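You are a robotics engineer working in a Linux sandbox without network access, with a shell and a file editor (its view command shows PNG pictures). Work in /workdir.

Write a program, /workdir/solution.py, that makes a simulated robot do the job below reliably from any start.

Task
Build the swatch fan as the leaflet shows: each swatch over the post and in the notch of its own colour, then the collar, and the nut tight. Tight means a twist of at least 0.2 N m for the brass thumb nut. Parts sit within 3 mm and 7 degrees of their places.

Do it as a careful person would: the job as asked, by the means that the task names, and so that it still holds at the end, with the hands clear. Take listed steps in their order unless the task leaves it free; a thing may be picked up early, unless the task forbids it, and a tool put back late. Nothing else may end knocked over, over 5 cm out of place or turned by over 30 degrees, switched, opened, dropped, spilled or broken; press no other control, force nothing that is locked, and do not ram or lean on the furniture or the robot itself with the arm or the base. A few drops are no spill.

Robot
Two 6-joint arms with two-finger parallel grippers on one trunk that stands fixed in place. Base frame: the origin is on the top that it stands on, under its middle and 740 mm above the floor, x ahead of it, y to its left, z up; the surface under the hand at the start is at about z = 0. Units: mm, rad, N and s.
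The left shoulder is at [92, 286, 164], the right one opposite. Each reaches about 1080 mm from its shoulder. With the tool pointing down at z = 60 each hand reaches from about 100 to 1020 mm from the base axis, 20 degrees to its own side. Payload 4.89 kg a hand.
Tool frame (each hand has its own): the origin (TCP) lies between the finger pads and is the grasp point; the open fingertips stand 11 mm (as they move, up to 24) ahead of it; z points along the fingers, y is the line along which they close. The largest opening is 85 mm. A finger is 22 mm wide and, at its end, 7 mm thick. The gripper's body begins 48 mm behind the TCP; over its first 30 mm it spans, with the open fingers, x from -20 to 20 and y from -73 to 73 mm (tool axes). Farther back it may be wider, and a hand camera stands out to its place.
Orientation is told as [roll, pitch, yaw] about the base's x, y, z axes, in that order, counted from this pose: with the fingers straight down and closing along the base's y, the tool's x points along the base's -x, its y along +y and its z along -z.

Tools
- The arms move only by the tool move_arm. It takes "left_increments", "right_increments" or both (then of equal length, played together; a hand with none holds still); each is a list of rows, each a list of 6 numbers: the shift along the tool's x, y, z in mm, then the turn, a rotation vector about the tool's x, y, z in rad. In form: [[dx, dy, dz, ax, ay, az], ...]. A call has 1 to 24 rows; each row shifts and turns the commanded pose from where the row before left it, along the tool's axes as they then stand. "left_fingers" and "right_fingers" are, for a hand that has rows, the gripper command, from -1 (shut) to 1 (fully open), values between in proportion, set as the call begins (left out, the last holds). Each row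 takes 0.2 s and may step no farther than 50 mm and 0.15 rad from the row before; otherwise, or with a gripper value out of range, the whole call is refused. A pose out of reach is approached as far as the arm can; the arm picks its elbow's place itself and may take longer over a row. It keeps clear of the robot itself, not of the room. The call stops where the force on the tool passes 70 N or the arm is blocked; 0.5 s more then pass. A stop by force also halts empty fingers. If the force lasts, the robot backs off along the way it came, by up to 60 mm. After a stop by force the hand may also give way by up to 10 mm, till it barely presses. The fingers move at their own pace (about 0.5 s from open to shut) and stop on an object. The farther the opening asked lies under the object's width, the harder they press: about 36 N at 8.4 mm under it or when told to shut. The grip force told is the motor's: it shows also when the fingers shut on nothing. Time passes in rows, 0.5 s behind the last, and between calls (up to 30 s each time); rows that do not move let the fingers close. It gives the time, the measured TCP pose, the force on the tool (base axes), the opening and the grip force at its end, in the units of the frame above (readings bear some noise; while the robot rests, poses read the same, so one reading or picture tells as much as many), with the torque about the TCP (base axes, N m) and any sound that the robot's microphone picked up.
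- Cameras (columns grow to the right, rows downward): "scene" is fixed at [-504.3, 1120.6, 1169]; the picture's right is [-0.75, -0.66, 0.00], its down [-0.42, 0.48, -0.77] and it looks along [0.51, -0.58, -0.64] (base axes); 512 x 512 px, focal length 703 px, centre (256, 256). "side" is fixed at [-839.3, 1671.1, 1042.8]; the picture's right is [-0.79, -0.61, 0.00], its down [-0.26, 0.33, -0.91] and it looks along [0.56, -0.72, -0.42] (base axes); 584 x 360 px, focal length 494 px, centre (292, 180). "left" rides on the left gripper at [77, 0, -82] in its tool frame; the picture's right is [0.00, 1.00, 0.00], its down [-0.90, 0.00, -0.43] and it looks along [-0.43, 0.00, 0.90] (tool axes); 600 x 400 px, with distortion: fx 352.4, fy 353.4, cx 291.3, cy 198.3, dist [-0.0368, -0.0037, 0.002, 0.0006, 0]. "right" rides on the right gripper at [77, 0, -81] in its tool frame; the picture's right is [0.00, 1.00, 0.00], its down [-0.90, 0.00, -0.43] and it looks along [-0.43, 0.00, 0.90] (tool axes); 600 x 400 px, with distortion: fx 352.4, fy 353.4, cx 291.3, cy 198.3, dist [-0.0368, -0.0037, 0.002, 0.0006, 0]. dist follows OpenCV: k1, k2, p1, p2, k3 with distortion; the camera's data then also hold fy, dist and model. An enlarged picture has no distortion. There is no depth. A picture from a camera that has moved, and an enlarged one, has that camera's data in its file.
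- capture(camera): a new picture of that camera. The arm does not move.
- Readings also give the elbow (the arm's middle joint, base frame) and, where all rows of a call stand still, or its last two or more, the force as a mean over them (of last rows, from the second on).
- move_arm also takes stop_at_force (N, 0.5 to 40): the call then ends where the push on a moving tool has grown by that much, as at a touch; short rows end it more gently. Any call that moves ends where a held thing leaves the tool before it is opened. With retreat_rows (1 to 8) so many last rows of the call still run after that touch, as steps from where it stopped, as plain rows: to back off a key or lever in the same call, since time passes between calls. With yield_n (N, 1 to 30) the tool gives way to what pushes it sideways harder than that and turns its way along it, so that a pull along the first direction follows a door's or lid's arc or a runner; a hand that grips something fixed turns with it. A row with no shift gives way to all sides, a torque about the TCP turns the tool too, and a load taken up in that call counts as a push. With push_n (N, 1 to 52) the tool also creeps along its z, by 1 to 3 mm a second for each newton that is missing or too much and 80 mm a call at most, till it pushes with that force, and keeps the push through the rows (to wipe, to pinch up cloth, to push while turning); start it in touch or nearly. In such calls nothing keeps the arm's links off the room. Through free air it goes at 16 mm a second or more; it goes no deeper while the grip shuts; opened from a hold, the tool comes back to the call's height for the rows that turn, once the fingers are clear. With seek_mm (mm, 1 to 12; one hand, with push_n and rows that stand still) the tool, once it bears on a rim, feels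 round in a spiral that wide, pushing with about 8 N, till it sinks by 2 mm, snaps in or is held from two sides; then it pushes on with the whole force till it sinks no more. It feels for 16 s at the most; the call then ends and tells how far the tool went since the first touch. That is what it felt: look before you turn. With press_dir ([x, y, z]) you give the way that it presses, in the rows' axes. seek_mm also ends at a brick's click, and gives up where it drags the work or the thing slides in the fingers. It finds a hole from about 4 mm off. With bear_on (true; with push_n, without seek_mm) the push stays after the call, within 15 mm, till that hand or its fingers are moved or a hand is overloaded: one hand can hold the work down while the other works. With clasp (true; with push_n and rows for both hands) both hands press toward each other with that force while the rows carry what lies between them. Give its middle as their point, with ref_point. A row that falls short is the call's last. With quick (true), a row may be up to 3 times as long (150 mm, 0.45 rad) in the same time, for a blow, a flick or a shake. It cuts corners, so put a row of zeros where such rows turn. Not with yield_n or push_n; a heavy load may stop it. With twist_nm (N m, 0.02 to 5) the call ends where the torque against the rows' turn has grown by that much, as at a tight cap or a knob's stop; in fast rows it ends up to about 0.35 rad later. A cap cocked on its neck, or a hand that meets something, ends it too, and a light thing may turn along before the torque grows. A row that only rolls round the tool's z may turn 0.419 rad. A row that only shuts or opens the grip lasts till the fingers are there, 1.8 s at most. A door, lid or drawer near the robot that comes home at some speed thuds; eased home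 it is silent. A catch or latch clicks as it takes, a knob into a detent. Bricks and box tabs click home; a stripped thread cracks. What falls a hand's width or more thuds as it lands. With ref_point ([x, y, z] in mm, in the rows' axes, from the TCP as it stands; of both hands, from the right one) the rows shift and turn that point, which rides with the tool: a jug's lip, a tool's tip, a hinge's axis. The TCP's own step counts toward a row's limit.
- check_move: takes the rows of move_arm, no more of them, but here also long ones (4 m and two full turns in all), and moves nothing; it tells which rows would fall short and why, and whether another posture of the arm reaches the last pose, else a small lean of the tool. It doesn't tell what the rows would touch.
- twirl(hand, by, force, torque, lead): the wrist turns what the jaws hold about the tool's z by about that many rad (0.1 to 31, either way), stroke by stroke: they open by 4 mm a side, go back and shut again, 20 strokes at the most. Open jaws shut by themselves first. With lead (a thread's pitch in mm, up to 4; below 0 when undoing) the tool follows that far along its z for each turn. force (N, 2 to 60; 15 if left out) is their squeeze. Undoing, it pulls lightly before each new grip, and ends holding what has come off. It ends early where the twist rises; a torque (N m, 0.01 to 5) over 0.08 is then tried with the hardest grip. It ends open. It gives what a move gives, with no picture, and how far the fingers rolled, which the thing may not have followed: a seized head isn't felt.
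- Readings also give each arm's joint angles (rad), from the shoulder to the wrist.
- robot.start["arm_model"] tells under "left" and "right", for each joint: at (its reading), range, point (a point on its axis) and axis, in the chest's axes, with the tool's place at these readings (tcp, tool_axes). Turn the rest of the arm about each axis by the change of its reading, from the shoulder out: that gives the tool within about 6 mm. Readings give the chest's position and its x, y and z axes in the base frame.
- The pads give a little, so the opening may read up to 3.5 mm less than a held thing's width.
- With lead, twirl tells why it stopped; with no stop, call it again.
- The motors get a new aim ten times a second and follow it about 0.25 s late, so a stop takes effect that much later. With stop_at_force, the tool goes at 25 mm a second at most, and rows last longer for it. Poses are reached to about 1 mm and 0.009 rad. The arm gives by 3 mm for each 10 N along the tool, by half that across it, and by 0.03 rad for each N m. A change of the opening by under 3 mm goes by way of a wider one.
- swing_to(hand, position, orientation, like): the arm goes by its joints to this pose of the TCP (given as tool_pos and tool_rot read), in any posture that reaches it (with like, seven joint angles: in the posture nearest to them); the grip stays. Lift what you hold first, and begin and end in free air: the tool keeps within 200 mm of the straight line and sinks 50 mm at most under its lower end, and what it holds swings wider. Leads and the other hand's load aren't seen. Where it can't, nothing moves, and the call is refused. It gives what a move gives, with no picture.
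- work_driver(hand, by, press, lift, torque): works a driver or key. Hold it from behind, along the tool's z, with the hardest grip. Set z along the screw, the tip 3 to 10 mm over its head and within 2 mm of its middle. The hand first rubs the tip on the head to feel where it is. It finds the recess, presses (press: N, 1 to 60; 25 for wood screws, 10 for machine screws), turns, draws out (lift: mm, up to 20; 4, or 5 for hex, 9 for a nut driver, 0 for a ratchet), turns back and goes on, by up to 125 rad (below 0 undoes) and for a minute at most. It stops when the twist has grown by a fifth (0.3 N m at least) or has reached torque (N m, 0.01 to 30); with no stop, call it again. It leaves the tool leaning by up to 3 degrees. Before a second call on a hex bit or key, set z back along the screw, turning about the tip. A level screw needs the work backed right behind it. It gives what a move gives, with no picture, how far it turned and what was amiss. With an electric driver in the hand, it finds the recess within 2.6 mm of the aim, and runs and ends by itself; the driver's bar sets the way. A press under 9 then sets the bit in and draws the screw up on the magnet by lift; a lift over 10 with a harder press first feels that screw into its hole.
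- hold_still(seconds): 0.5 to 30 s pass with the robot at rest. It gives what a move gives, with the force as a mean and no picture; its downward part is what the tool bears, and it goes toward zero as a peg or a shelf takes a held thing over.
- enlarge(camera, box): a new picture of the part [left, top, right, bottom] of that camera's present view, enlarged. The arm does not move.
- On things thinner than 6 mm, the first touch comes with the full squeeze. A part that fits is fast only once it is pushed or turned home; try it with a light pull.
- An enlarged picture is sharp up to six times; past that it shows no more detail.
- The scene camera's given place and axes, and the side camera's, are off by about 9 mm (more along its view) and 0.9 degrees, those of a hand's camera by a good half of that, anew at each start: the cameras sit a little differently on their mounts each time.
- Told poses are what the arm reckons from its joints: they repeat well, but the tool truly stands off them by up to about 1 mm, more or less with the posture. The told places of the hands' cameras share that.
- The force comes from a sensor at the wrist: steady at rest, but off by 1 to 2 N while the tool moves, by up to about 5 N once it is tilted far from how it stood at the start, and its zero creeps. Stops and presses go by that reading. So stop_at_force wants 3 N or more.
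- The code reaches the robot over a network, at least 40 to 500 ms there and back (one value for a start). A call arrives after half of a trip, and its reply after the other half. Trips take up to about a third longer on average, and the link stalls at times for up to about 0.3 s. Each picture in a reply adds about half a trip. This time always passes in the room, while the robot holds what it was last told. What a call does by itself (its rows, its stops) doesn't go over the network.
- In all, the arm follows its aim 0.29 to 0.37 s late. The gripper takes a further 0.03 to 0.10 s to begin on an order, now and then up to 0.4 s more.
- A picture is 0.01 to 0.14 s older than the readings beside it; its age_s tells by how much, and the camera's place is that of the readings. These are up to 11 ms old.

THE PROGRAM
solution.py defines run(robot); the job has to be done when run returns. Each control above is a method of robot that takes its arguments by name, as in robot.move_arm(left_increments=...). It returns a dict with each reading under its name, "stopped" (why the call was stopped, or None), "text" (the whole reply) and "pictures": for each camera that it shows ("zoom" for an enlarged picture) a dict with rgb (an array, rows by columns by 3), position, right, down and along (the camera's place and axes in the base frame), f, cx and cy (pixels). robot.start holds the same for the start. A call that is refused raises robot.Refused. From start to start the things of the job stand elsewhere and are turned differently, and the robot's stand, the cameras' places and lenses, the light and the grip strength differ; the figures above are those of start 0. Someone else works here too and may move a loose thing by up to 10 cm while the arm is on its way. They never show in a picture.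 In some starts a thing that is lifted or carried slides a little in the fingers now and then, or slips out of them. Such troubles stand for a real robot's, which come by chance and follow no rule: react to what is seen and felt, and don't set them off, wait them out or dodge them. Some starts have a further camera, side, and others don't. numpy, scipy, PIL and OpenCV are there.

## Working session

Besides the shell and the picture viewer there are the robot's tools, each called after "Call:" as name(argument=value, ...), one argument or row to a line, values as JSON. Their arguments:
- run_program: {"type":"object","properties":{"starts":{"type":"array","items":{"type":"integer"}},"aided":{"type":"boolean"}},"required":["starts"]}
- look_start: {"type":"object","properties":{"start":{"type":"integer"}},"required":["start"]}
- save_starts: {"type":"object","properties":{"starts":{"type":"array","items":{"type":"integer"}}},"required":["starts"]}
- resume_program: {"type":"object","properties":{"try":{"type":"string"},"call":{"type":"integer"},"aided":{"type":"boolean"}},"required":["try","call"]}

Start 0 reads:
t: 0.0
left_tool_pos: [588.3, 409.6, 275.4]
left_tool_rot: [0.002, 0.002, 0.004]
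left_force: [0.0, 0.0, 0.0]
left_moment: [0.0, 0.0, 0.0]
left_width: 85.1
left_gripper_force: 0.1
left_joint angles: [-0.236, 0.061, 0.0, 1.691, 1.751, 1.573, -0.232]
left_elbow: [87.0, 419.0, 588.0]
right_tool_pos: [559.3, -45.6, 272.0]
right_tool_rot: [0.0, 0.0, 0.0]
right_force: [0.0, 0.0, 0.0]
right_moment: [0.0, 0.0, 0.0]
right_width: 85.1
right_gripper_force: 0.0
right_joint angles: [0.428, 0.29, 0.0, 1.428, 1.719, 1.571, 0.426]
right_elbow: [168.0, -363.0, 571.1]
chest position: [-0.0, 0.0, 164.1]
chest axes: [[1.0, 0.0, 0.0], [0.0, 1.0, 0.0], [0.0, 0.0, 1.0]]
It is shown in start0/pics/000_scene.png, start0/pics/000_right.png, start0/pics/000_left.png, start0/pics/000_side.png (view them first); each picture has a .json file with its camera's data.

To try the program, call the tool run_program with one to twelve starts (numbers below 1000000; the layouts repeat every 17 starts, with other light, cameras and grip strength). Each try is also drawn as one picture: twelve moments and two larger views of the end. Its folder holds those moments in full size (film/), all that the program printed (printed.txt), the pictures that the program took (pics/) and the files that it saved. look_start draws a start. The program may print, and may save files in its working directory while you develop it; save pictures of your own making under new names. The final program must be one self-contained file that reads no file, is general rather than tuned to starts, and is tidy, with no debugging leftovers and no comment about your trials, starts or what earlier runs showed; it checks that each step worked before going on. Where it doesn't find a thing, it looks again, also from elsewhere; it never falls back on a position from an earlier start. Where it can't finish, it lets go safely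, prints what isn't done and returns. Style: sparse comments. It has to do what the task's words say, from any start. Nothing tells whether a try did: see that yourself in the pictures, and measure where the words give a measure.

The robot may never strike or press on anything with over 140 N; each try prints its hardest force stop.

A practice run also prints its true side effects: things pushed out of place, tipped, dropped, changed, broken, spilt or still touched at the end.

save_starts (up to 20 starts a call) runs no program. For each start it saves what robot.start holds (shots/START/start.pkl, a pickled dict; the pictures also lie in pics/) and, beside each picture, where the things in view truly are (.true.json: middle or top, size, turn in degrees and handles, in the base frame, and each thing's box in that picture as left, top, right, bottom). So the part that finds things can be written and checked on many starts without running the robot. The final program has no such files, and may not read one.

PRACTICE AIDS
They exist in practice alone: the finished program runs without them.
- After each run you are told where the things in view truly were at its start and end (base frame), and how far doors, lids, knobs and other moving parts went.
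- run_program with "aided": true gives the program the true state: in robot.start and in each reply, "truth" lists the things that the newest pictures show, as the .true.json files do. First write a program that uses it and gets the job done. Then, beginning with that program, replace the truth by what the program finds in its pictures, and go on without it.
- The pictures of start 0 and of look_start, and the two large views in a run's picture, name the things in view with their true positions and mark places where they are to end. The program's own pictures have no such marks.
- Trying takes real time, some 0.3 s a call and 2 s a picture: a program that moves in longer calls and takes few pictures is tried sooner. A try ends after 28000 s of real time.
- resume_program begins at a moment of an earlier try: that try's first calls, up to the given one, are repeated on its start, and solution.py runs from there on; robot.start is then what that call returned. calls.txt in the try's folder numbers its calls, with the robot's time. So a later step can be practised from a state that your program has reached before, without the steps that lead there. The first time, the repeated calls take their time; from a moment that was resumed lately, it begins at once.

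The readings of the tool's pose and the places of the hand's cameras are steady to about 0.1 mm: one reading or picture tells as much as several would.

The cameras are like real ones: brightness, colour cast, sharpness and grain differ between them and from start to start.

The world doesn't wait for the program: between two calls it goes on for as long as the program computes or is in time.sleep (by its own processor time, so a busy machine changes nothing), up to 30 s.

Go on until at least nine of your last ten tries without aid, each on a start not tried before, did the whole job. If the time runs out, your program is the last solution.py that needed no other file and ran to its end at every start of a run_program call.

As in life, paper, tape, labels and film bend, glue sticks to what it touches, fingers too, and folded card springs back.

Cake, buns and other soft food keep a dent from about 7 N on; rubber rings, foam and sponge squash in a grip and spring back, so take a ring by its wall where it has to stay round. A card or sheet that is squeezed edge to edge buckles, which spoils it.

```bash
cd /workdir; ls -laR . | head -60; nproc; free -g; python3 -V
```

```text
.:
total 16
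drwxr-xr-x  4 agent agent 4096 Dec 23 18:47 .
drwxr-xr-x 22 root  root  4096 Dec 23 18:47 ..
drwxr-xr-x  2 agent agent 4096 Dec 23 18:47 pics
drwxr-xr-x  3 agent agent 4096 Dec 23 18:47 start0

./pics:
total 8
drwxr-xr-x 2 agent agent 4096 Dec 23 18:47 .
drwxr-xr-x 4 agent agent 4096 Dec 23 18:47 ..

./start0:
total 12
drwxr-xr-x 3 agent agent 4096 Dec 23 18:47 .
drwxr-xr-x 4 agent agent 4096 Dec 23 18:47 ..
drwxr-xr-x 2 agent agent 4096 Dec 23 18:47 pics

./start0/pics:
total 1340
drwxr-xr-x 2 agent agent   4096 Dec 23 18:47 .
drwxr-xr-x 3 agent agent   4096 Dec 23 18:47 ..
-rw-r--r-- 1 agent agent    270 Jan  1  1970 000_left.json
-rw-r--r-- 1 agent agent 332227 Jan  1  1970 000_left.png
-rw-r--r-- 1 agent agent    269 Jan  1  1970 000_right.json
-rw-r--r-- 1 agent agent 341935 Jan  1  1970 000_right.png
-rw-r--r-- 1 agent agent    199 Jan  1  1970 000_scene.json
-rw-r--r-- 1 agent agent 344741 Jan  1  1970 000_scene.png
-rw-r--r-- 1 agent agent    197 Jan  1  1970 000_side.json
-rw-r--r-- 1 agent agent 318169 Jan  1  1970 000_side.png
2
               total        used        free      shared  buff/cache   available
Mem:               3           0           3           0           0           3
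Swap:              0           0           0
Python 3.13.15
```

View /workdir/start0/pics/000_scene.png

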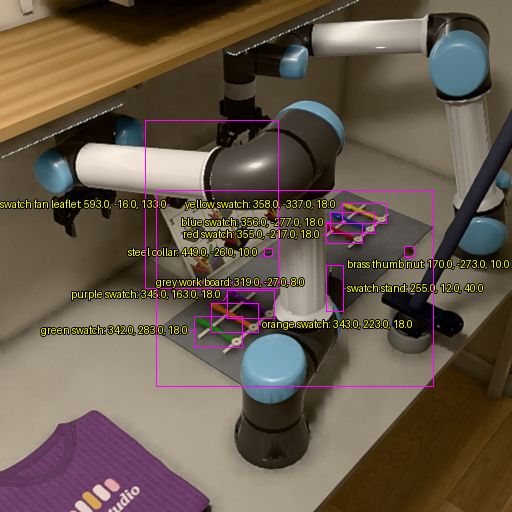

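View /workdir/start0/pics/000_right.png

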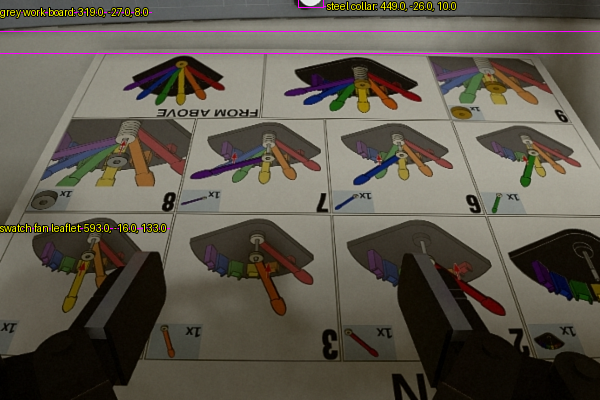

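View /workdir/start0/pics/000_left.png

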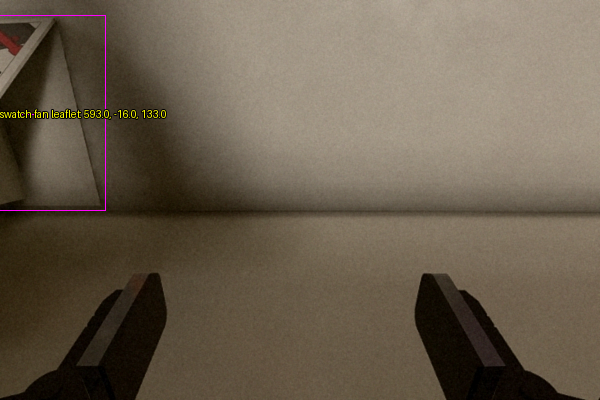

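View /workdir/start0/pics/000_side.png

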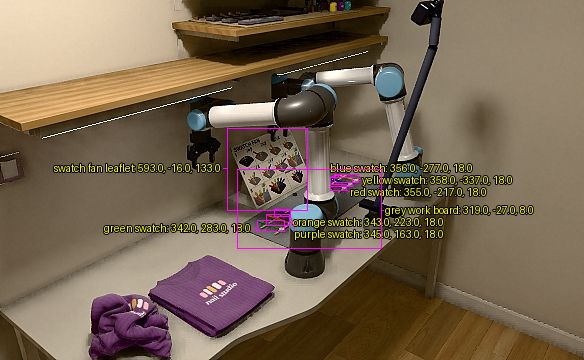

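Call:
save_starts(
  starts=[0,1,2,3,4,5,6,7,8,9,10,11,12,13,14,15,16],
)

```text
shots/0: start.pkl, pics/000_scene.true.json, pics/000_right.true.json, pics/000_left.true.json, pics/000_side.true.json
shots/1: start.pkl, pics/000_scene.true.json, pics/000_right.true.json, pics/000_left.true.json, pics/000_side.true.json
shots/2: start.pkl, pics/000_scene.true.json, pics/000_right.true.json, pics/000_left.true.json, pics/000_side.true.json
shots/3: start.pkl, pics/000_scene.true.json, pics/000_right.true.json, pics/000_left.true.json, pics/000_side.true.json
shots/4: start.pkl, pics/000_scene.true.json, pics/000_right.true.json, pics/000_left.true.json, pics/000_side.true.json
shots/5: start.pkl, pics/000_scene.true.json, pics/000_right.true.json, pics/000_left.true.json, pics/000_side.true.json
shots/6: start.pkl, pics/000_scene.true.json, pics/000_right.true.json, pics/000_left.true.json, pics/000_side.true.json
shots/7: start.pkl, pics/000_scene.true.json, pics/000_right.true.json, pics/000_left.true.json, pics/000_side.true.json
shots/8: start.pkl, pics/000_scene.true.json, pics/000_right.true.json, pics/000_left.true.json, pics/000_side.true.json
shots/9: start.pkl, pics/000_scene.true.json, pics/000_right.true.json, pics/000_left.true.json, pics/000_side.true.json
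shots/10: start.pkl, pics/000_scene.true.json, pics/000_right.true.json, pics/000_left.true.json, pics/000_side.true.json
shots/11: start.pkl, pics/000_scene.true.json, pics/000_right.true.json, pics/000_left.true.json, pics/000_side.true.json
shots/12: start.pkl, pics/000_scene.true.json, pics/000_right.true.json, pics/000_left.true.json, pics/000_side.true.json
shots/13: start.pkl, pics/000_scene.true.json, pics/000_right.true.json, pics/000_left.true.json, pics/000_side.true.json
shots/14: start.pkl, pics/000_scene.true.json, pics/000_right.true.json, pics/000_left.true.json, pics/000_side.true.json
shots/15: start.pkl, pics/000_scene.true.json, pics/000_right.true.json, pics/000_left.true.json, pics/000_side.true.json
shots/16: start.pkl, pics/000_scene.true.json, pics/000_right.true.json, pics/000_left.true.json, pics/000_side.true.json
```

```bash
cd /workdir; for f in start0/pics/*.json; do echo $f; cat $f; echo; done; ls -R shots | head -40
```

```text
start0/pics/000_left.json
{"position": [511.0, 408.5, 356.6], "right": [-0.0036, 1.0, 0.0019], "down": [0.9035, 0.0023, 0.4285], "along": [0.4284, 0.0032, -0.9035], "f": 352.4, "cx": 291.3, "cy": 198.3, "fy": 353.4, "dist": [-0.0368, -0.0037, 0.002, 0.0006, 0], "model": "radial", "age_s": 0.025}
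start0/pics/000_right.json
{"position": [481.4, -45.8, 354.1], "right": [-0.0008, 1.0, 0.0007], "down": [0.9025, 0.0004, 0.4308], "along": [0.4308, 0.001, -0.9025], "f": 352.4, "cx": 291.3, "cy": 198.3, "fy": 353.4, "dist": [-0.0368, -0.0037, 0.002, 0.0006, 0], "model": "radial", "age_s": 0.031}
start0/pics/000_scene.json
{"position": [-504.3, 1120.6, 1169.0], "right": [-0.7541, -0.6567, 0.0], "down": [-0.4181, 0.4802, -0.7711], "along": [0.5064, -0.5815, -0.6367], "f": 703.4, "cx": 256.0, "cy": 256.0, "age_s": 0.018}
start0/pics/000_side.json
{"position": [-839.3, 1671.1, 1042.8], "right": [-0.7897, -0.6134, 0.0], "down": [-0.2555, 0.329, -0.9091], "along": [0.5577, -0.718, -0.4166], "f": 494.5, "cx": 292.0, "cy": 180.0, "age_s": 0.034}
shots:
0
1
10
11
12
13
14
15
16
2
3
4
5
6
7
8
9

shots/0:
pics
start.pkl

shots/0/pics:
000_left.json
000_left.png
000_left.true.json
000_right.json
000_right.png
000_right.true.json
000_scene.json
000_scene.png
000_scene.true.json
000_side.json
000_side.png
000_side.true.json

shots/1:
pics
start.pkl
```

```bash
cd /workdir; cat shots/0/pics/000_scene.true.json; echo; cat shots/0/pics/000_right.true.json; echo; python3 -c "
import pickle
s=pickle.load(open('shots/0/start.pkl','rb'))
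for k,v in s.items():
    if k=='pictures':
        for c,p in v.items(): print(c,{kk:(vv if kk!='rgb' else vv.shape) for kk,vv in p.items()})
    else: print(k,repr(v))
"; pip list 2>/dev/null
```

```text
{"time_s": 0.0, "things": [{"name": "swatch stand", "centre": [255.0, 12.0, 40.0], "size": [192.0, 137.0, 68.0], "yaw": -18.0, "tilt": 0, "foot_top_z": [6.0, 74.0], "box": [326, 265, 343, 311]}, {"name": "red swatch", "centre": [355.0, -217.0, 18.0], "size": [22.0, 144.0, 6.0], "yaw": -89.0, "tilt": 0, "foot_top_z": [15.0, 22.0], "box": [326, 223, 362, 243]}, {"name": "orange swatch", "centre": [343.0, 223.0, 18.0], "size": [22.0, 144.0, 6.0], "yaw": -89.0, "tilt": 0, "foot_top_z": [15.0, 22.0], "box": [211, 303, 258, 332]}, {"name": "yellow swatch", "centre": [358.0, -337.0, 18.0], "size": [22.0, 144.0, 6.0], "yaw": -89.0, "tilt": 0, "foot_top_z": [15.0, 22.0], "box": [342, 203, 386, 223]}, {"name": "green swatch", "centre": [342.0, 283.0, 18.0], "size": [22.0, 144.0, 6.0], "yaw": -89.0, "tilt": 0, "foot_top_z": [15.0, 22.0], "box": [194, 316, 242, 347]}, {"name": "blue swatch", "centre": [356.0, -277.0, 18.0], "size": [22.0, 144.0, 6.0], "yaw": -89.0, "tilt": 0, "foot_top_z": [15.0, 22.0], "box": [330, 212, 374, 233]}, {"name": "purple swatch", "centre": [345.0, 163.0, 18.0], "size": [22.0, 144.0, 6.0], "yaw": -89.0, "tilt": 0, "foot_top_z": [15.0, 22.0], "box": [227, 290, 274, 318]}, {"name": "steel collar", "centre": [449.0, -26.0, 10.0], "size": [22.0, 22.0, 8.0], "yaw": -79.0, "tilt": 0, "foot_top_z": [6.0, 14.0], "box": [264, 248, 272, 256]}, {"name": "brass thumb nut", "centre": [170.0, -273.0, 10.0], "size": [26.0, 26.0, 13.0], "yaw": 118.0, "tilt": 39, "foot_top_z": [-6.0, 26.0], "box": [404, 246, 414, 256]}, {"name": "swatch fan leaflet", "centre": [593.0,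 -16.0, 133.0], "size": [420.0, 193.0, 265.0], "yaw": -90.0, "tilt": 0, "foot_top_z": [0.0, 265.0], "box": [145, 120, 278, 288]}, {"name": "grey work board", "centre": [319.0, -27.0, 8.0], "size": [780.0, 300.0, 15.0], "yaw": -89.0, "tilt": 0, "foot_top_z": [0.0, 15.0], "box": [156, 190, 433, 386]}]}
{"time_s": 0.0, "things": [{"name": "swatch stand", "centre": [255.0, 12.0, 40.0], "size": [192.0, 137.0, 68.0], "yaw": -18.0, "tilt": 0, "foot_top_z": [6.0, 74.0]}, {"name": "red swatch", "centre": [355.0, -217.0, 18.0], "size": [22.0, 144.0, 6.0], "yaw": -89.0, "tilt": 0, "foot_top_z": [15.0, 22.0]}, {"name": "orange swatch", "centre": [343.0, 223.0, 18.0], "size": [22.0, 144.0, 6.0], "yaw": -89.0, "tilt": 0, "foot_top_z": [15.0, 22.0]}, {"name": "yellow swatch", "centre": [358.0, -337.0, 18.0], "size": [22.0, 144.0, 6.0], "yaw": -89.0, "tilt": 0, "foot_top_z": [15.0, 22.0]}, {"name": "green swatch", "centre": [342.0, 283.0, 18.0], "size": [22.0, 144.0, 6.0], "yaw": -89.0, "tilt": 0, "foot_top_z": [15.0, 22.0]}, {"name": "blue swatch", "centre": [356.0, -277.0, 18.0], "size": [22.0, 144.0, 6.0], "yaw": -89.0, "tilt": 0, "foot_top_z": [15.0, 22.0]}, {"name": "purple swatch", "centre": [345.0, 163.0, 18.0], "size": [22.0, 144.0, 6.0], "yaw": -89.0, "tilt": 0, "foot_top_z": [15.0, 22.0]}, {"name": "steel collar", "centre": [449.0, -26.0, 10.0], "size": [22.0, 22.0, 8.0], "yaw": -79.0, "tilt": 0, "foot_top_z": [6.0, 14.0], "box": [298, -15, 323, 7]}, {"name": "brass thumb nut", "centre": [170.0, -273.0, 10.0], "size": [26.0, 26.0, 13.0], "yaw": 118.0, "tilt": 39, "foot_top_z": [-6.0, 26.0]}, {"name": "swatch fan leaflet", "centre": [593.0, -16.0, 133.0], "size": [420.0, 193.0, 265.0], "yaw": -90.0, "tilt": 0, "foot_top_z": [0.0, 265.0], "box": [-22, 53, 606, 406]}, {"name": "grey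 work board", "centre": [319.0, -27.0, 8.0], "size": [780.0, 300.0, 15.0], "yaw": -89.0, "tilt": 0, "foot_top_z": [0.0, 15.0], "box": [-21, -7, 605, 31]}]}
stopped None
text 't: 0.0\nleft_tool_pos: [588.3, 409.6, 275.4]\nleft_tool_rot: [0.002, 0.002, 0.004]\nleft_force: [0.0, 0.0, 0.0]\nleft_moment: [0.0, 0.0, 0.0]\nleft_width: 85.1\nleft_gripper_force: 0.1\nleft_joint angles: [-0.236, 0.061, 0.0, 1.691, 1.751, 1.573, -0.232]\nleft_elbow: [87.0, 419.0, 588.0]\nright_tool_pos: [559.3, -45.6, 272.0]\nright_tool_rot: [0.0, 0.0, 0.0]\nright_force: [0.0, 0.0, 0.0]\nright_moment: [0.0, 0.0, 0.0]\nright_width: 85.1\nright_gripper_force: 0.0\nright_joint angles: [0.428, 0.29, 0.0, 1.428, 1.719, 1.571, 0.426]\nright_elbow: [168.0, -363.0, 571.1]\nchest position: [-0.0, 0.0, 164.1]\nchest axes: [[1.0, 0.0, 0.0], [0.0, 1.0, 0.0], [0.0, 0.0, 1.0]]'
t 0.0
left_tool_pos [588.3, 409.6, 275.4]
left_tool_rot [0.002, 0.002, 0.004]
left_force [0.0, 0.0, 0.0]
left_moment [0.0, 0.0, 0.0]
left_width 85.1
left_gripper_force 0.1
left_joint angles [-0.236, 0.061, 0.0, 1.691, 1.751, 1.573, -0.232]
left_elbow [87.0, 419.0, 588.0]
right_tool_pos [559.3, -45.6, 272.0]
right_tool_rot [0.0, 0.0, 0.0]
right_force [0.0, 0.0, 0.0]
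right_moment [0.0, 0.0, 0.0]
right_width 85.1
right_gripper_force 0.0
right_joint angles [0.428, 0.29, 0.0, 1.428, 1.719, 1.571, 0.426]
right_elbow [168.0, -363.0, 571.1]
chest position [-0.0, 0.0, 164.1]
chest axes [[1.0, 0.0, 0.0], [0.0, 1.0, 0.0], [0.0, 0.0, 1.0]]
scene {'position': array([-504.3, 1120.6, 1169. ]), 'right': array([-0.7541, -0.6567,  0.    ]), 'down': array([-0.4181,  0.4802, -0.7711]), 'along': array([ 0.5064, -0.5815, -0.6367]), 'f': 703.4, 'cx': 256.0, 'cy': 256.0, 'age_s': 0.018, 'rgb': (512, 512, 3)}
right {'position': array([481.4, -45.8, 354.1]), 'right': array([-8.e-04,  1.e+00,  7.e-04]), 'down': array([9.025e-01, 4.000e-04, 4.308e-01]), 'along': array([ 0.4308,  0.001 , -0.9025]), 'f': 352.4, 'cx': 291.3, 'cy': 198.3, 'fy': 353.4, 'dist': array([-0.0368, -0.0037,  0.002 ,  0.0006,  0.    ]), 'model': 'radial', 'age_s': 0.031, 'rgb': (400, 600, 3)}
left {'position': array([511. , 408.5, 356.6]), 'right': array([-0.0036,  1.    ,  0.0019]), 'down': array([0.9035, 0.0023, 0.4285]), 'along': array([ 0.4284,  0.0032, -0.9035]), 'f': 352.4, 'cx': 291.3, 'cy': 198.3, 'fy': 353.4, 'dist': array([-0.0368, -0.0037,  0.002 ,  0.0006,  0.    ]), 'model': 'radial', 'age_s': 0.025, 'rgb': (400, 600, 3)}
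side {'position': array([-839.3, 1671.1, 1042.8]), 'right': array([-0.7897, -0.6134,  0.    ]), 'down': array([-0.2555,  0.329 , -0.9091]), 'along': array([ 0.5577, -0.718 , -0.4166]), 'f': 494.5, 'cx': 292.0, 'cy': 180.0, 'age_s': 0.034, 'rgb': (360, 584, 3)}
arm_model {'left': {'at': [-0.23544, 0.06109, 0.0, 1.69053, 1.75039, 1.57307, -0.2323], 'range': [[-2.96706, 2.96706], [-1.65806, 1.95477], [0.0, 0.0], [0.03491, 2.86234], [-1.15192, 4.76475], [-2.96706, 2.96706], [-3.05433, 3.05433]], 'point': [[60.0, 420.0, 0.0], [92.2, 285.8, 0.0], [92.2, 285.8, 0.0], [86.9, 419.2, 424.2], [461.8, 509.2, 353.7], [491.5, 385.7, 353.7], [588.5, 409.3, 253.6]], 'axis': [[0.0, 0.0, -1.0], [-0.2334, 0.9724, 0.0], [0.0, 0.0, 0.0], [-0.2334, 0.9724, 0.0], [0.2334, -0.9724, 0.0], [0.9724, 0.2334, -0.0012], [0.0017, -0.0019, 1.0]], 'slides': [False, False, False, False, False, False, False], 'tcp': [588.3, 409.5, 111.6], 'tool_axes': [[-1.0, -0.0033, 0.0017], [-0.0033, 1.0, 0.0019], [-0.0017, 0.0019, -1.0]]}, 'right': {'at': [0.42708, 0.2899, 0.0, 1.42785, 1.71863, 1.5708, 0.42656], 'range': [[-2.96706, 2.96706], [-1.65806, 1.95477], [0.0, 0.0], [0.03491, 2.86234], [-1.15192, 4.76475], [-2.96706, 2.96706], [-3.05433, 3.05433]], 'point': [[60.0, -420.0, 0.0], [2.8, -294.4, 0.0], [2.8, -294.4, 0.0], [167.7, -363.3, 407.3], [520.6, -202.7, 349.9], [468.0, -87.1, 349.9], [559.1, -45.6, 250.0]], 'axis': [[0.0, 0.0, 1.0], [-0.4142, 0.9102, 0.0], [0.0, 0.0, 0.0], [-0.4142, 0.9102, 0.0], [0.4142, -0.9102, 0.0], [-0.9102, -0.4142, -0.0008], [0.0008, 0.0003, -1.0]], 'slides': [False, False, False, False, False, False, False], 'tcp': [559.2, -45.6, 107.9], 'tool_axes': [[-1.0, -0.0005, -0.0008], [-0.0005, 1.0, 0.0003], [0.0008, 0.0003, -1.0]]}}
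```

```bash
cd /workdir; python3 -c "
from PIL import Image
import os
for part,(a,b) in enumerate([(0,9),(9,17)]):
    W=Image.new('RGB',(512*3,512*3))
    for i,s in enumerate(range(a,b)):
        W.paste(Image.open(f'shots/{s}/pics/000_scene.png'),((i%3)*512,(i//3)*512))
    W.save(f'pics/scenes{part}.png')
"
```

```text
(no output)
```

View /workdir/pics/scenes0.png

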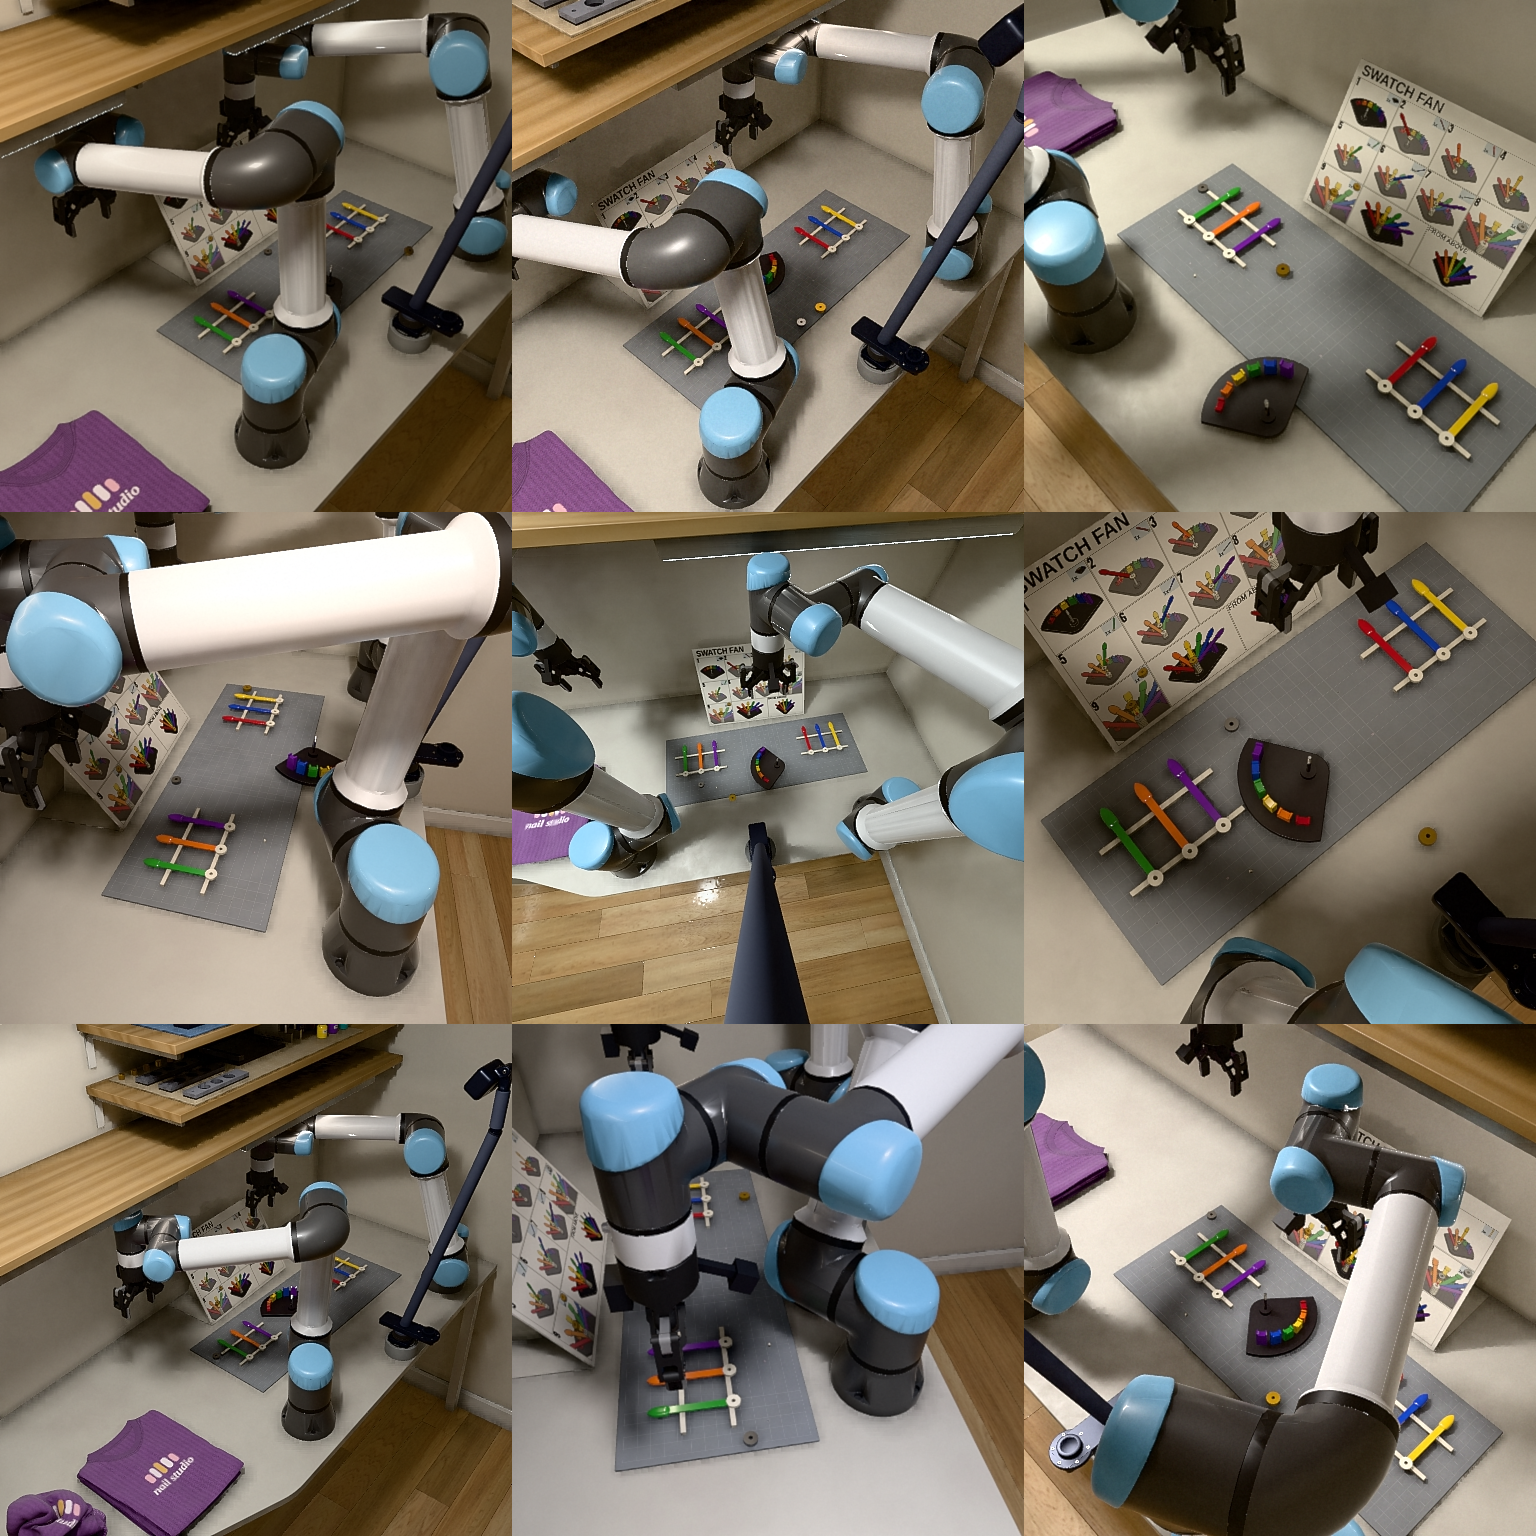

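```bash
cd /workdir; python3 -c "
import json,pickle
for s in range(17):
    t=json.load(open(f'shots/{s}/pics/000_scene.true.json'))
    st=pickle.load(open(f'shots/{s}/start.pkl','rb'))
    print(s,'L',st['left_tool_pos'],'R',st['right_tool_pos'],'base',st['arm_model']['left']['point'][0],st['arm_model']['right']['point'][0], st['chest position'],[k for k in ('scene','side') if k in st])
    print('   ','; '.join(f\"{x['name'].replace(' swatch','').replace('swatch ','')[:10]} {[int(v) for v in x['centre']]} {int(x['yaw'])}\"+(f\" t{x['tilt']}\" if x['tilt'] else '') for x in t['things']))
    print('   ',{x['name']:x['size'] for x in t['things'] if x['name'] in ('swatch stand','red swatch','grey work board','steel collar','brass thumb nut')}.values())
"
```

```text
0 L [588.3, 409.6, 275.4] R [559.3, -45.6, 272.0] base [60.0, 420.0, 0.0] [60.0, -420.0, 0.0] [-0.0, 0.0, 164.1] []
    stand [255, 12, 40] -18; red [355, -217, 18] -89; orange [343, 223, 18] -89; yellow [358, -337, 18] -89; green [342, 283, 18] -89; blue [356, -277, 18] -89; purple [345, 163, 18] -89; steel coll [449, -26, 10] -79; brass thum [170, -273, 10] 118 t39; fan leafle [593, -16, 133] -90; grey work  [319, -27, 8] -89
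    dict_values([[192.0, 137.0, 68.0], [22.0, 144.0, 6.0], [22.0, 22.0, 8.0], [26.0, 26.0, 13.0], [780.0, 300.0, 15.0]])
1 L [631.2, 449.4, 253.9] R [547.2, -119.3, 305.9] base [60.0, 420.0, 0.0] [60.0, -420.0, 0.0] [0.1, -0.1, 164.0] []
    stand [404, -21, 40] 105; red [375, -218, 18] -90; orange [371, 222, 18] -90; yellow [375, -338, 18] -90; green [371, 282, 18] -90; blue [375, -278, 18] -90; purple [372, 162, 18] -90; steel coll [214, 26, 10] -146; brass thum [207, -39, 13] 61; fan leafle [628, 39, 133] -89; grey work  [342, -28, 8] -90
    dict_values([[192.0, 137.0, 68.0], [22.0, 144.0, 6.0], [22.0, 22.0, 8.0], [26.0, 26.0, 13.0], [780.0, 300.0, 15.0]])
2 L [471.0, -59.5, 274.7] R [377.5, -414.9, 335.3] base [60.0, 420.0, 0.0] [60.0, -420.0, 0.0] [0.2, 0.0, 164.1] []
    stand [145, -743, 38] -19 t3; red [358, -880, 18] -93; orange [378, -441, 18] -93; yellow [353, -1000, 18] -93; green [381, -381, 18] -93; blue [355, -940, 18] -93; purple [376, -501, 18] -93; steel coll [403, -324, 10] 63; brass thum [358, -596, 13] 44; folded pur [272, 108, 29] -89; folded pur [279, 111, 9] -91; grey work  [336, -689, 8] -93
    dict_values([[192.0, 137.0, 68.0], [22.0, 144.0, 6.0], [22.0, 22.0, 8.0], [26.0, 26.0, 13.0], [780.0, 300.0, 15.0]])
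3 L [508.3, 443.4, 309.3] R [552.7, -94.7, 307.3] base [60.0, 420.0, 0.0] [60.0, -420.0, 0.0] [-0.2, -0.1, 163.9] []
    stand [191, -17, 39] 15 t3; red [386, -161, 18] -92; orange [403, 279, 18] -92; yellow [381, -280, 18] -92; green [405, 339, 18] -92; blue [383, -220, 18] -92; purple [401, 219, 18] -92; steel coll [496, 99, 10] 120; brass thum [426, -332, 13] -173; fan leafle [645, 51, 133] -91; grey work  [362, 31, 8] -92
    dict_values([[192.0, 137.0, 68.0], [22.0, 144.0, 6.0], [22.0, 22.0, 8.0], [26.0, 26.0, 13.0], [780.0, 300.0, 15.0]])
4 L [539.9, 473.4, 292.8] R [378.9, -85.6, 338.1] base [60.0, 420.0, 0.0] [60.0, -420.0, 0.0] [-0.0, -0.1, 164.0] []
    stand [306, -73, 40] -2; red [402, -254, 18] -88; orange [388, 186, 18] -88; yellow [406, -374, 18] -88; green [386, 246, 18] -88; blue [404, -314, 18] -88; purple [390, 126, 18] -88; steel coll [273, 188, 10] 148; brass thum [205, 75, 10] 78 t41; grey work  [365, -65, 8] -88; fan leafle [643, -66, 133] -90; folded pur [272, 708, 29] -89
    dict_values([[192.0, 137.0, 68.0], [22.0, 144.0, 6.0], [22.0, 22.0, 8.0], [26.0, 26.0, 13.0], [780.0, 300.0, 15.0]])
5 L [451.0, 434.4, 295.8] R [386.7, -35.3, 339.0] base [60.0, 420.0, 0.0] [60.0, -420.0, 0.0] [0.0, 0.0, 163.9] []
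    stand [327, 49, 40] -6; red [399, -220, 18] -90; orange [399, 220, 18] -90; yellow [399, -340, 18] -90; green [399, 280, 18] -90; blue [399, -280, 18] -90; purple [399, 160, 18] -90; steel coll [458, 51, 10] 171; brass thum [140, -57, 7] 131; grey work  [368, -30, 8] -90; fan leafle [635, 5, 133] -89
    dict_values([[192.0, 137.0, 68.0], [22.0, 144.0, 6.0], [22.0, 22.0, 8.0], [26.0, 26.0, 13.0], [780.0, 300.0, 15.0]])
6 L [516.3, 584.0, 287.8] R [560.1, -25.8, 304.1] base [60.0, 420.0, 0.0] [60.0, -420.0, 0.0] [0.1, -0.1, 163.8] []
    stand [419, 40, 40] -100; red [382, -177, 18] -92; orange [400, 263, 18] -92; yellow [378, -297, 18] -92; green [402, 323, 18] -92; blue [380, -237, 18] -92; purple [398, 203, 18] -92; steel coll [432, 378, 10] -124; brass thum [260, 59, 13] -18; fan leafle [645, 55, 133] -89; grey work  [359, 14, 8] -92; folded pur [271, 808, 29] -89; folded pur [278, 811, 9] -91
    dict_values([[192.0, 137.0, 68.0], [22.0, 144.0, 6.0], [22.0, 22.0, 8.0], [26.0, 26.0, 13.0], [780.0, 300.0, 15.0]])
7 L [364.7, 514.9, 251.2] R [387.7, 24.3, 321.1] base [60.0, 420.0, 0.0] [60.0, -420.0, 0.0] [-0.1, 0.0, 164.0] []
    stand [109, 187, 37] -74 t3; red [362, -60, 18] -90; orange [360, 380, 18] -90; yellow [362, -180, 18] -90; green [360, 440, 18] -90; blue [362, -120, 18] -90; purple [361, 320, 18] -90; steel coll [281, 504, 10] 83; brass thum [211, -121, 13] -29; grey work  [330, 130, 8] -90; fan leafle [619, 119, 133] -90
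    dict_values([[192.0, 137.0, 68.0], [22.0, 144.0, 6.0], [22.0, 22.0, 8.0], [26.0, 26.0, 13.0], [780.0, 300.0, 15.0]])
8 L [585.9, 358.3, 286.0] R [372.2, -112.0, 342.7] base [60.0, 420.0, 0.0] [60.0, -420.0, 0.0] [0.2, 0.0, 164.0] []
    stand [378, -18, 40] 180; red [385, -266, 18] -92; orange [401, 174, 18] -92; yellow [381, -386, 18] -92; green [403, 234, 18] -92; blue [383, -326, 18] -92; purple [398, 114, 18] -92; steel coll [482, 295, 10] 97; brass thum [249, -132, 13] -165; grey work  [361, -75, 8] -92; fan leafle [643, -66, 133] -90
    dict_values([[192.0, 137.0, 68.0], [22.0, 144.0, 6.0], [22.0, 22.0, 8.0], [26.0, 26.0, 13.0], [780.0, 300.0, 15.0]])
9 L [515.3, 221.9, 312.9] R [339.1, -189.5, 345.3] base [60.0, 420.0, 0.0] [60.0, -420.0, 0.0] [-0.0, 0.0, 163.9] []
    stand [208, -120, 39] -158 t3; red [404, -284, 18] -91; orange [409, 156, 18] -91; yellow [403, -404, 18] -91; green [410, 216, 18] -91; blue [404, -344, 18] -91; purple [409, 96, 18] -91; steel coll [501, 13, 10] 47; brass thum [470, -231, 13] -137; grey work  [375, -93, 8] -91; fan leafle [643, -66, 133] -90
    dict_values([[192.0, 137.0, 68.0], [22.0, 144.0, 6.0], [22.0, 22.0, 8.0], [26.0, 26.0, 13.0], [780.0, 300.0, 15.0]])
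10 L [490.3, 349.2, 259.4] R [634.0, -84.1, 246.4] base [60.0, 420.0, 0.0] [60.0, -420.0, 0.0] [-0.1, -0.1, 163.9] []
    stand [323, -2, 40] 31; red [399, -170, 18] -90; orange [399, 270, 18] -90; yellow [399, -290, 18] -90; green [399, 330, 18] -90; blue [399, -230, 18] -90; purple [399, 210, 18] -90; steel coll [154, 116, 4] 57; brass thum [184, -264, 7] -50; fan leafle [640, -15, 133] -89; grey work  [368, 20, 8] -90
    dict_values([[192.0, 137.0, 68.0], [22.0, 144.0, 6.0], [22.0, 22.0, 8.0], [26.0, 26.0, 13.0], [780.0, 300.0, 15.0]])
11 L [413.0, 234.4, 347.8] R [525.7, -196.2, 250.6] base [60.0, 420.0, 0.0] [60.0, -420.0, 0.0] [-0.0, 0.0, 164.0] []
    stand [267, -37, 40] -180; red [374, -277, 18] -90; orange [372, 163, 18] -90; yellow [375, -397, 18] -90; green [372, 223, 18] -90; blue [375, -337, 18] -90; purple [373, 103, 18] -90; steel coll [450, -55, 10] 180; brass thum [460, -211, 13] -106; fan leafle [624, -97, 133] -85; grey work  [342, -87, 8] -90
    dict_values([[192.0, 137.0, 68.0], [22.0, 144.0, 6.0], [22.0, 22.0, 8.0], [26.0, 26.0, 13.0], [780.0, 300.0, 15.0]])
12 L [392.9, 267.5, 350.4] R [557.0, -66.4, 285.2] base [60.0, 420.0, 0.0] [60.0, -420.0, 0.0] [0.0, 0.1, 164.0] []
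    stand [297, 10, 40] 30; red [337, -214, 18] -88; orange [322, 226, 18] -88; yellow [341, -334, 18] -88; green [320, 286, 18] -88; blue [339, -274, 18] -88; purple [324, 166, 18] -88; steel coll [154, 181, 10] 140; brass thum [393, -173, 13] -13; fan leafle [593, -76, 133] -91; grey work  [299, -25, 8] -88
    dict_values([[192.0, 137.0, 68.0], [22.0, 144.0, 6.0], [22.0, 22.0, 8.0], [26.0, 26.0, 13.0], [780.0, 300.0, 15.0]])
13 L [423.8, 214.4, 346.8] R [530.2, -183.4, 289.1] base [60.0, 420.0, 0.0] [60.0, -420.0, 0.0] [-0.2, 0.1, 164.0] []
    stand [414, -83, 40] -69; red [393, -278, 18] -92; orange [405, 162, 18] -92; yellow [390, -398, 18] -92; green [406, 222, 18] -92; blue [392, -338, 18] -92; purple [403, 102, 18] -92; steel coll [237, -46, 10] -91; brass thum [206, -251, 10] -68 t38; fan leafle [643, -52, 133] -91; grey work  [367, -87, 8] -92
    dict_values([[192.0, 137.0, 68.0], [22.0, 144.0, 6.0], [22.0, 22.0, 8.0], [26.0, 26.0, 13.0], [780.0, 300.0, 15.0]])
14 L [271.7, 388.7, 351.0] R [471.8, 50.5, 225.3] base [60.0, 420.0, 0.0] [60.0, -420.0, 0.0] [0.2, 0.2, 163.9] []
    stand [85, 205, 38] -113 t3; red [301, -154, 18] -90; orange [304, 286, 18] -90; yellow [300, -274, 18] -90; green [305, 346, 18] -90; blue [301, -214, 18] -90; purple [304, 226, 18] -90; brass thum [337, -47, 13] -54; fan leafle [543, 6, 133] -91; grey work  [272, 37, 8] -90
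    dict_values([[192.0, 137.0, 68.0], [22.0, 144.0, 6.0], [26.0, 26.0, 13.0], [780.0, 300.0, 15.0]])
15 L [419.3, 222.5, 339.2] R [513.6, -225.8, 274.0] base [60.0, 420.0, 0.0] [60.0, -420.0, 0.0] [-0.1, 0.2, 164.0] []
    stand [154, -112, 40] 9 t3; red [344, -232, 18] -90; orange [344, 208, 18] -90; yellow [344, -352, 18] -90; green [343, 268, 18] -90; blue [344, -292, 18] -90; purple [344, 148, 18] -90; steel coll [363, 344, 10] -60; brass thum [242, -363, 13] 71; fan leafle [579, -46, 133] -89; grey work  [313, -42, 8] -90
    dict_values([[192.0, 137.0, 68.0], [22.0, 144.0, 6.0], [22.0, 22.0, 8.0], [26.0, 26.0, 13.0], [780.0, 300.0, 15.0]])
16 L [690.3, 385.3, 266.9] R [550.1, -111.2, 259.4] base [60.0, 420.0, 0.0] [60.0, -420.0, 0.0] [-0.0, -0.1, 163.9] []
    stand [365, -69, 40] -179; red [405, -273, 18] -90; orange [403, 167, 18] -90; yellow [405, -393, 18] -90; green [402, 227, 18] -90; blue [405, -333, 18] -90; purple [403, 107, 18] -90; steel coll [409, 327, 4] 14; brass thum [174, -41, 7] -172; fan leafle [638, -65, 133] -91; grey work  [373, -83, 8] -90
    dict_values([[192.0, 137.0, 68.0], [22.0, 144.0, 6.0], [22.0, 22.0, 8.0], [26.0, 26.0, 13.0], [780.0, 300.0, 15.0]])
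```

View /workdir/pics/scenes1.png

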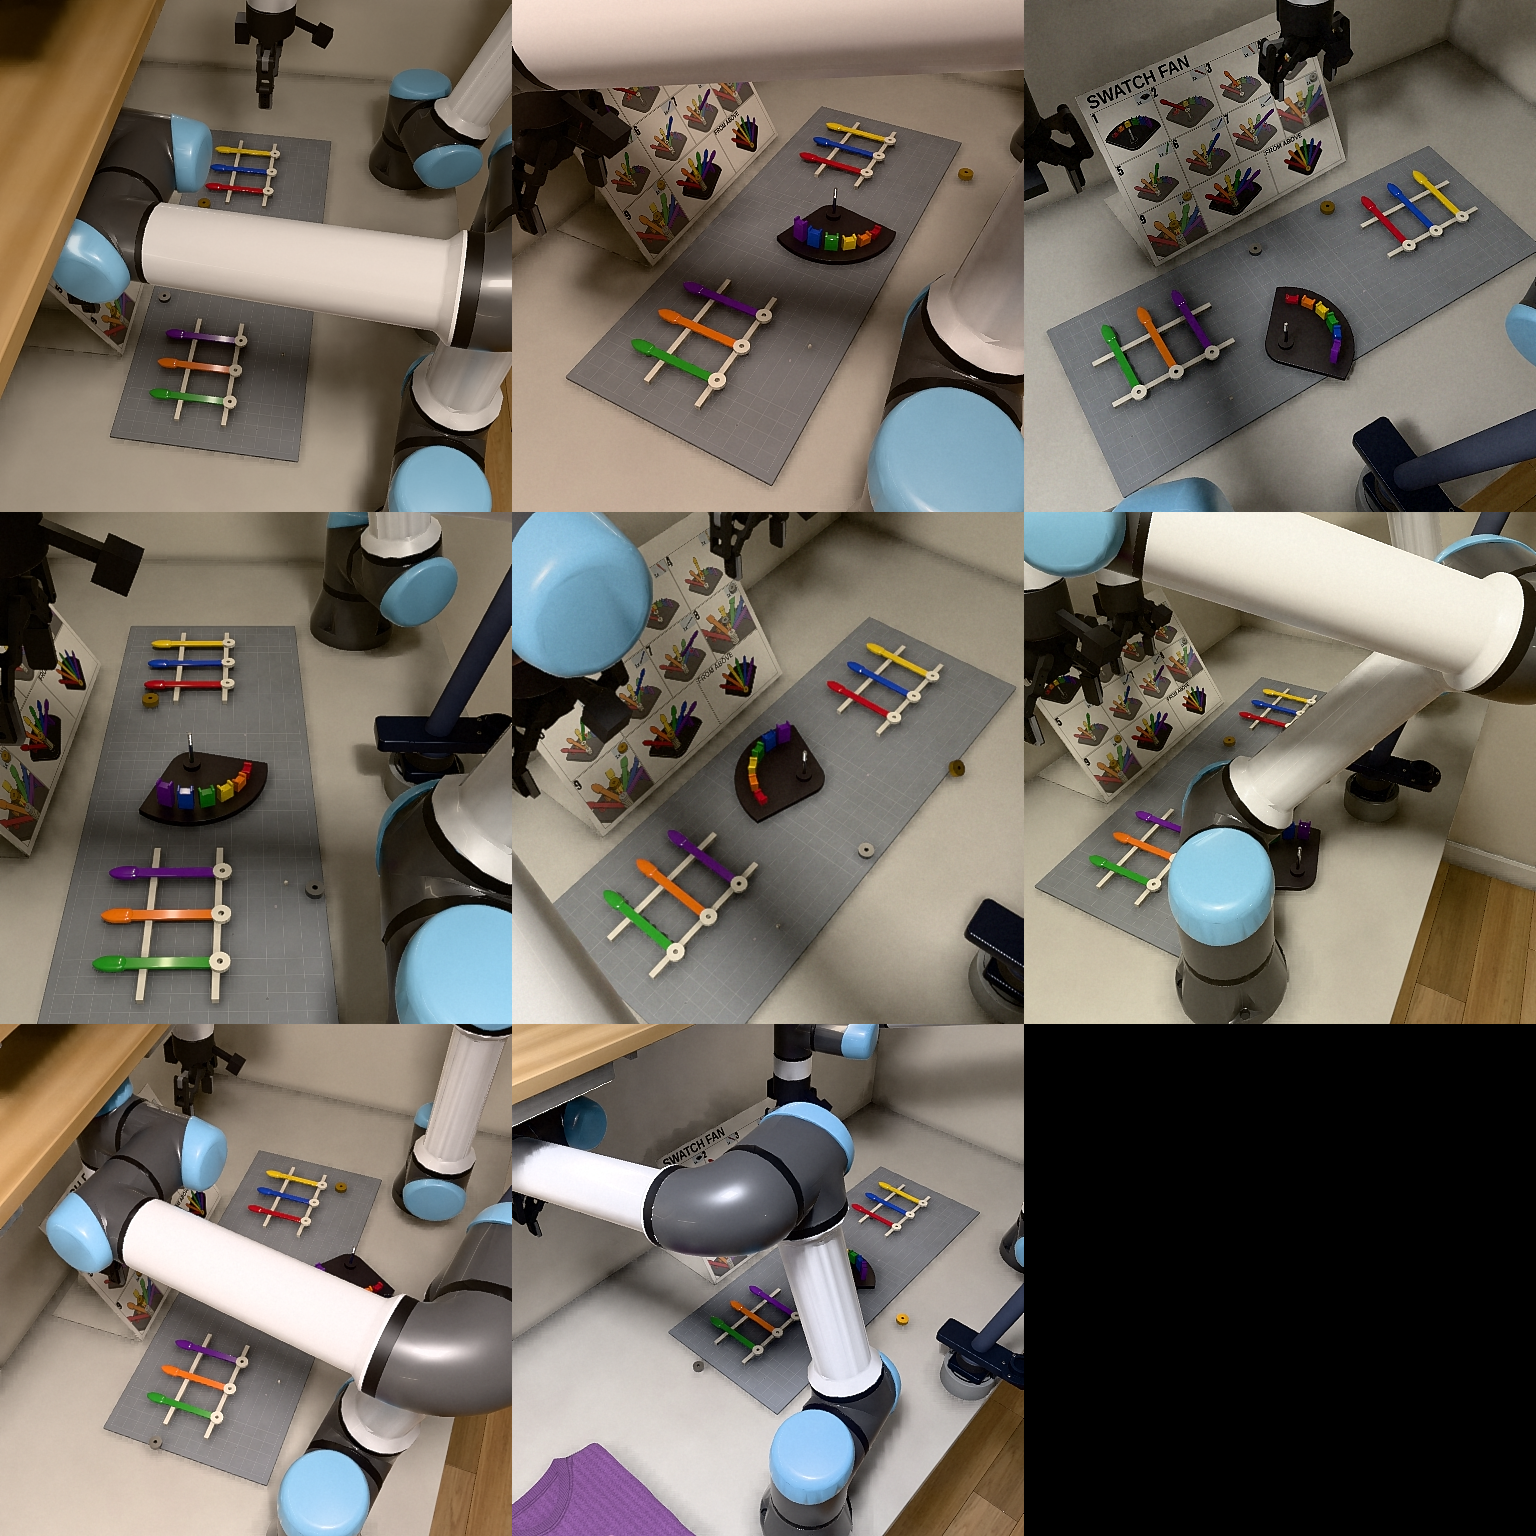

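Call:
look_start(
  start=5,
)

```text
t: 0.0
left_tool_pos: [451.0, 434.4, 295.8]
left_tool_rot: [0.0, 0.0, 0.0]
left_force: [0.0, 0.0, 0.0]
left_moment: [0.0, 0.0, 0.0]
left_width: 85.3
left_gripper_force: 0.0
left_joint angles: [-0.386, -0.293, 0.0, 1.95, 1.656, 1.571, -0.386]
left_elbow: [-51.1, 367.1, 571.1]
right_tool_pos: [386.7, -35.3, 339.0]
right_tool_rot: [0.0, -0.002, 0.0]
right_force: [0.0, 0.0, 0.0]
right_moment: [0.0, 0.0, 0.0]
right_width: 85.3
right_gripper_force: 0.1
right_joint angles: [0.599, -0.012, 0.0, 1.604, 1.592, 1.571, 0.599]
right_elbow: [51.9, -417.1, 589.0]
chest position: [0.0, 0.0, 163.9]
chest axes: [[1.0, 0.0, 0.0], [0.0, 1.0, 0.0], [0.0, 0.0, 1.0]]
pictures: runs/002_start5/pics/000_scene.png, runs/002_start5/pics/000_right.png, runs/002_start5/pics/000_left.png, runs/002_start5/pics/000_side.png
```

```bash
mkdir -p /workdir/dev; cd /workdir; cat > dev/base.py <<'EOF'
import math
import numpy as np
import cv2
from scipy.spatial.transform import Rotation as Rot

R0 = np.diag([-1.0, 1.0, -1.0])

def rot_of(rpy):
    return Rot.from_euler("xyz", rpy).as_matrix() @ R0

def rpy_of(R):
    return Rot.from_matrix(R @ R0).as_euler("xyz")

def rows_between(p0, Ra, p1, Rb, step=45.0, turn=0.14):
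    rv = Rot.from_matrix(Ra.T @ Rb).as_rotvec()
    n = max(1, int(math.ceil(np.linalg.norm(p1 - p0) / step)), int(math.ceil(np.linalg.norm(rv) / turn)))
    rows, R = [], Ra
    dR = Rot.from_rotvec(rv / n).as_matrix()
    for _ in range(n):
        rows.append([float(v) for v in np.r_[R.T @ (p1 - p0) / n, rv / n]])
        R = R @ dR
    return rows

class Bot:
    def __init__(self, robot):
        self.r = robot
        self.last = robot.start
    def pose(self, h):
        return np.array(self.last[h + "_tool_pos"], float), rot_of(self.last[h + "_tool_rot"])
    def go(self, h, p, R, **kw):
        p0, Ra = self.pose(h)
        rows = rows_between(p0, Ra, np.array(p, float), R)
        while rows:
            self.last = self.r.move_arm(**{h + "_increments": rows[:24]}, **kw)
            rows = rows[24:]
        return self.last
EOF
cat > solution.py <<'EOF'
import sys, time, os
sys.path.insert(0, "/workdir/dev")
exec(open("/workdir/dev/base.py").read())
def run(robot):
    print(os.getcwd(), [a for a in dir(robot) if not a.startswith("_")])
    print(robot.start.get("truth"))
    b = Bot(robot)
    t=time.time()
    r = b.go("right", [400, 5, 250], rot_of([0, -0.6, 0]))
    print(time.time()-t, r["text"]); print(r.keys(), r["pictures"].keys())
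    t=time.time()
    r = robot.capture(camera="right"); print(time.time()-t, r["text"], r.keys())
    for box in ([100,100,300,250],[300,100,500,250],[100,200,300,350],[300,200,500,350]):
        t=time.time()
        r = robot.enlarge(camera="right", box=box); print(time.time()-t, r["text"], {k:(v if k!="rgb" else v.shape) for k,v in r["pictures"]["zoom"].items()})
    r = b.go("right", [330, 40, 140], rot_of([0, 0, 0]))
    print(r["text"])
    r = robot.enlarge(camera="right", box=[100,50,500,350]); print({k:(v if k!="rgb" else v.shape) for k,v in r["pictures"]["zoom"].items()})
    r = b.go("right", [400, -280, 120], rot_of([0, 0, 0]))
    r = robot.enlarge(camera="right", box=[100,0,500,400]); print({k:(v if k!="rgb" else v.shape) for k,v in r["pictures"]["zoom"].items()})
    r = b.go("right", [140, -57, 80], rot_of([0, 0, 0]))
    print(r["text"])
    r = robot.enlarge(camera="right", box=[240,150,340,250]); print({k:(v if k!="rgb" else v.shape) for k,v in r["pictures"]["zoom"].items()})
EOF
```

```text
(no output)
```

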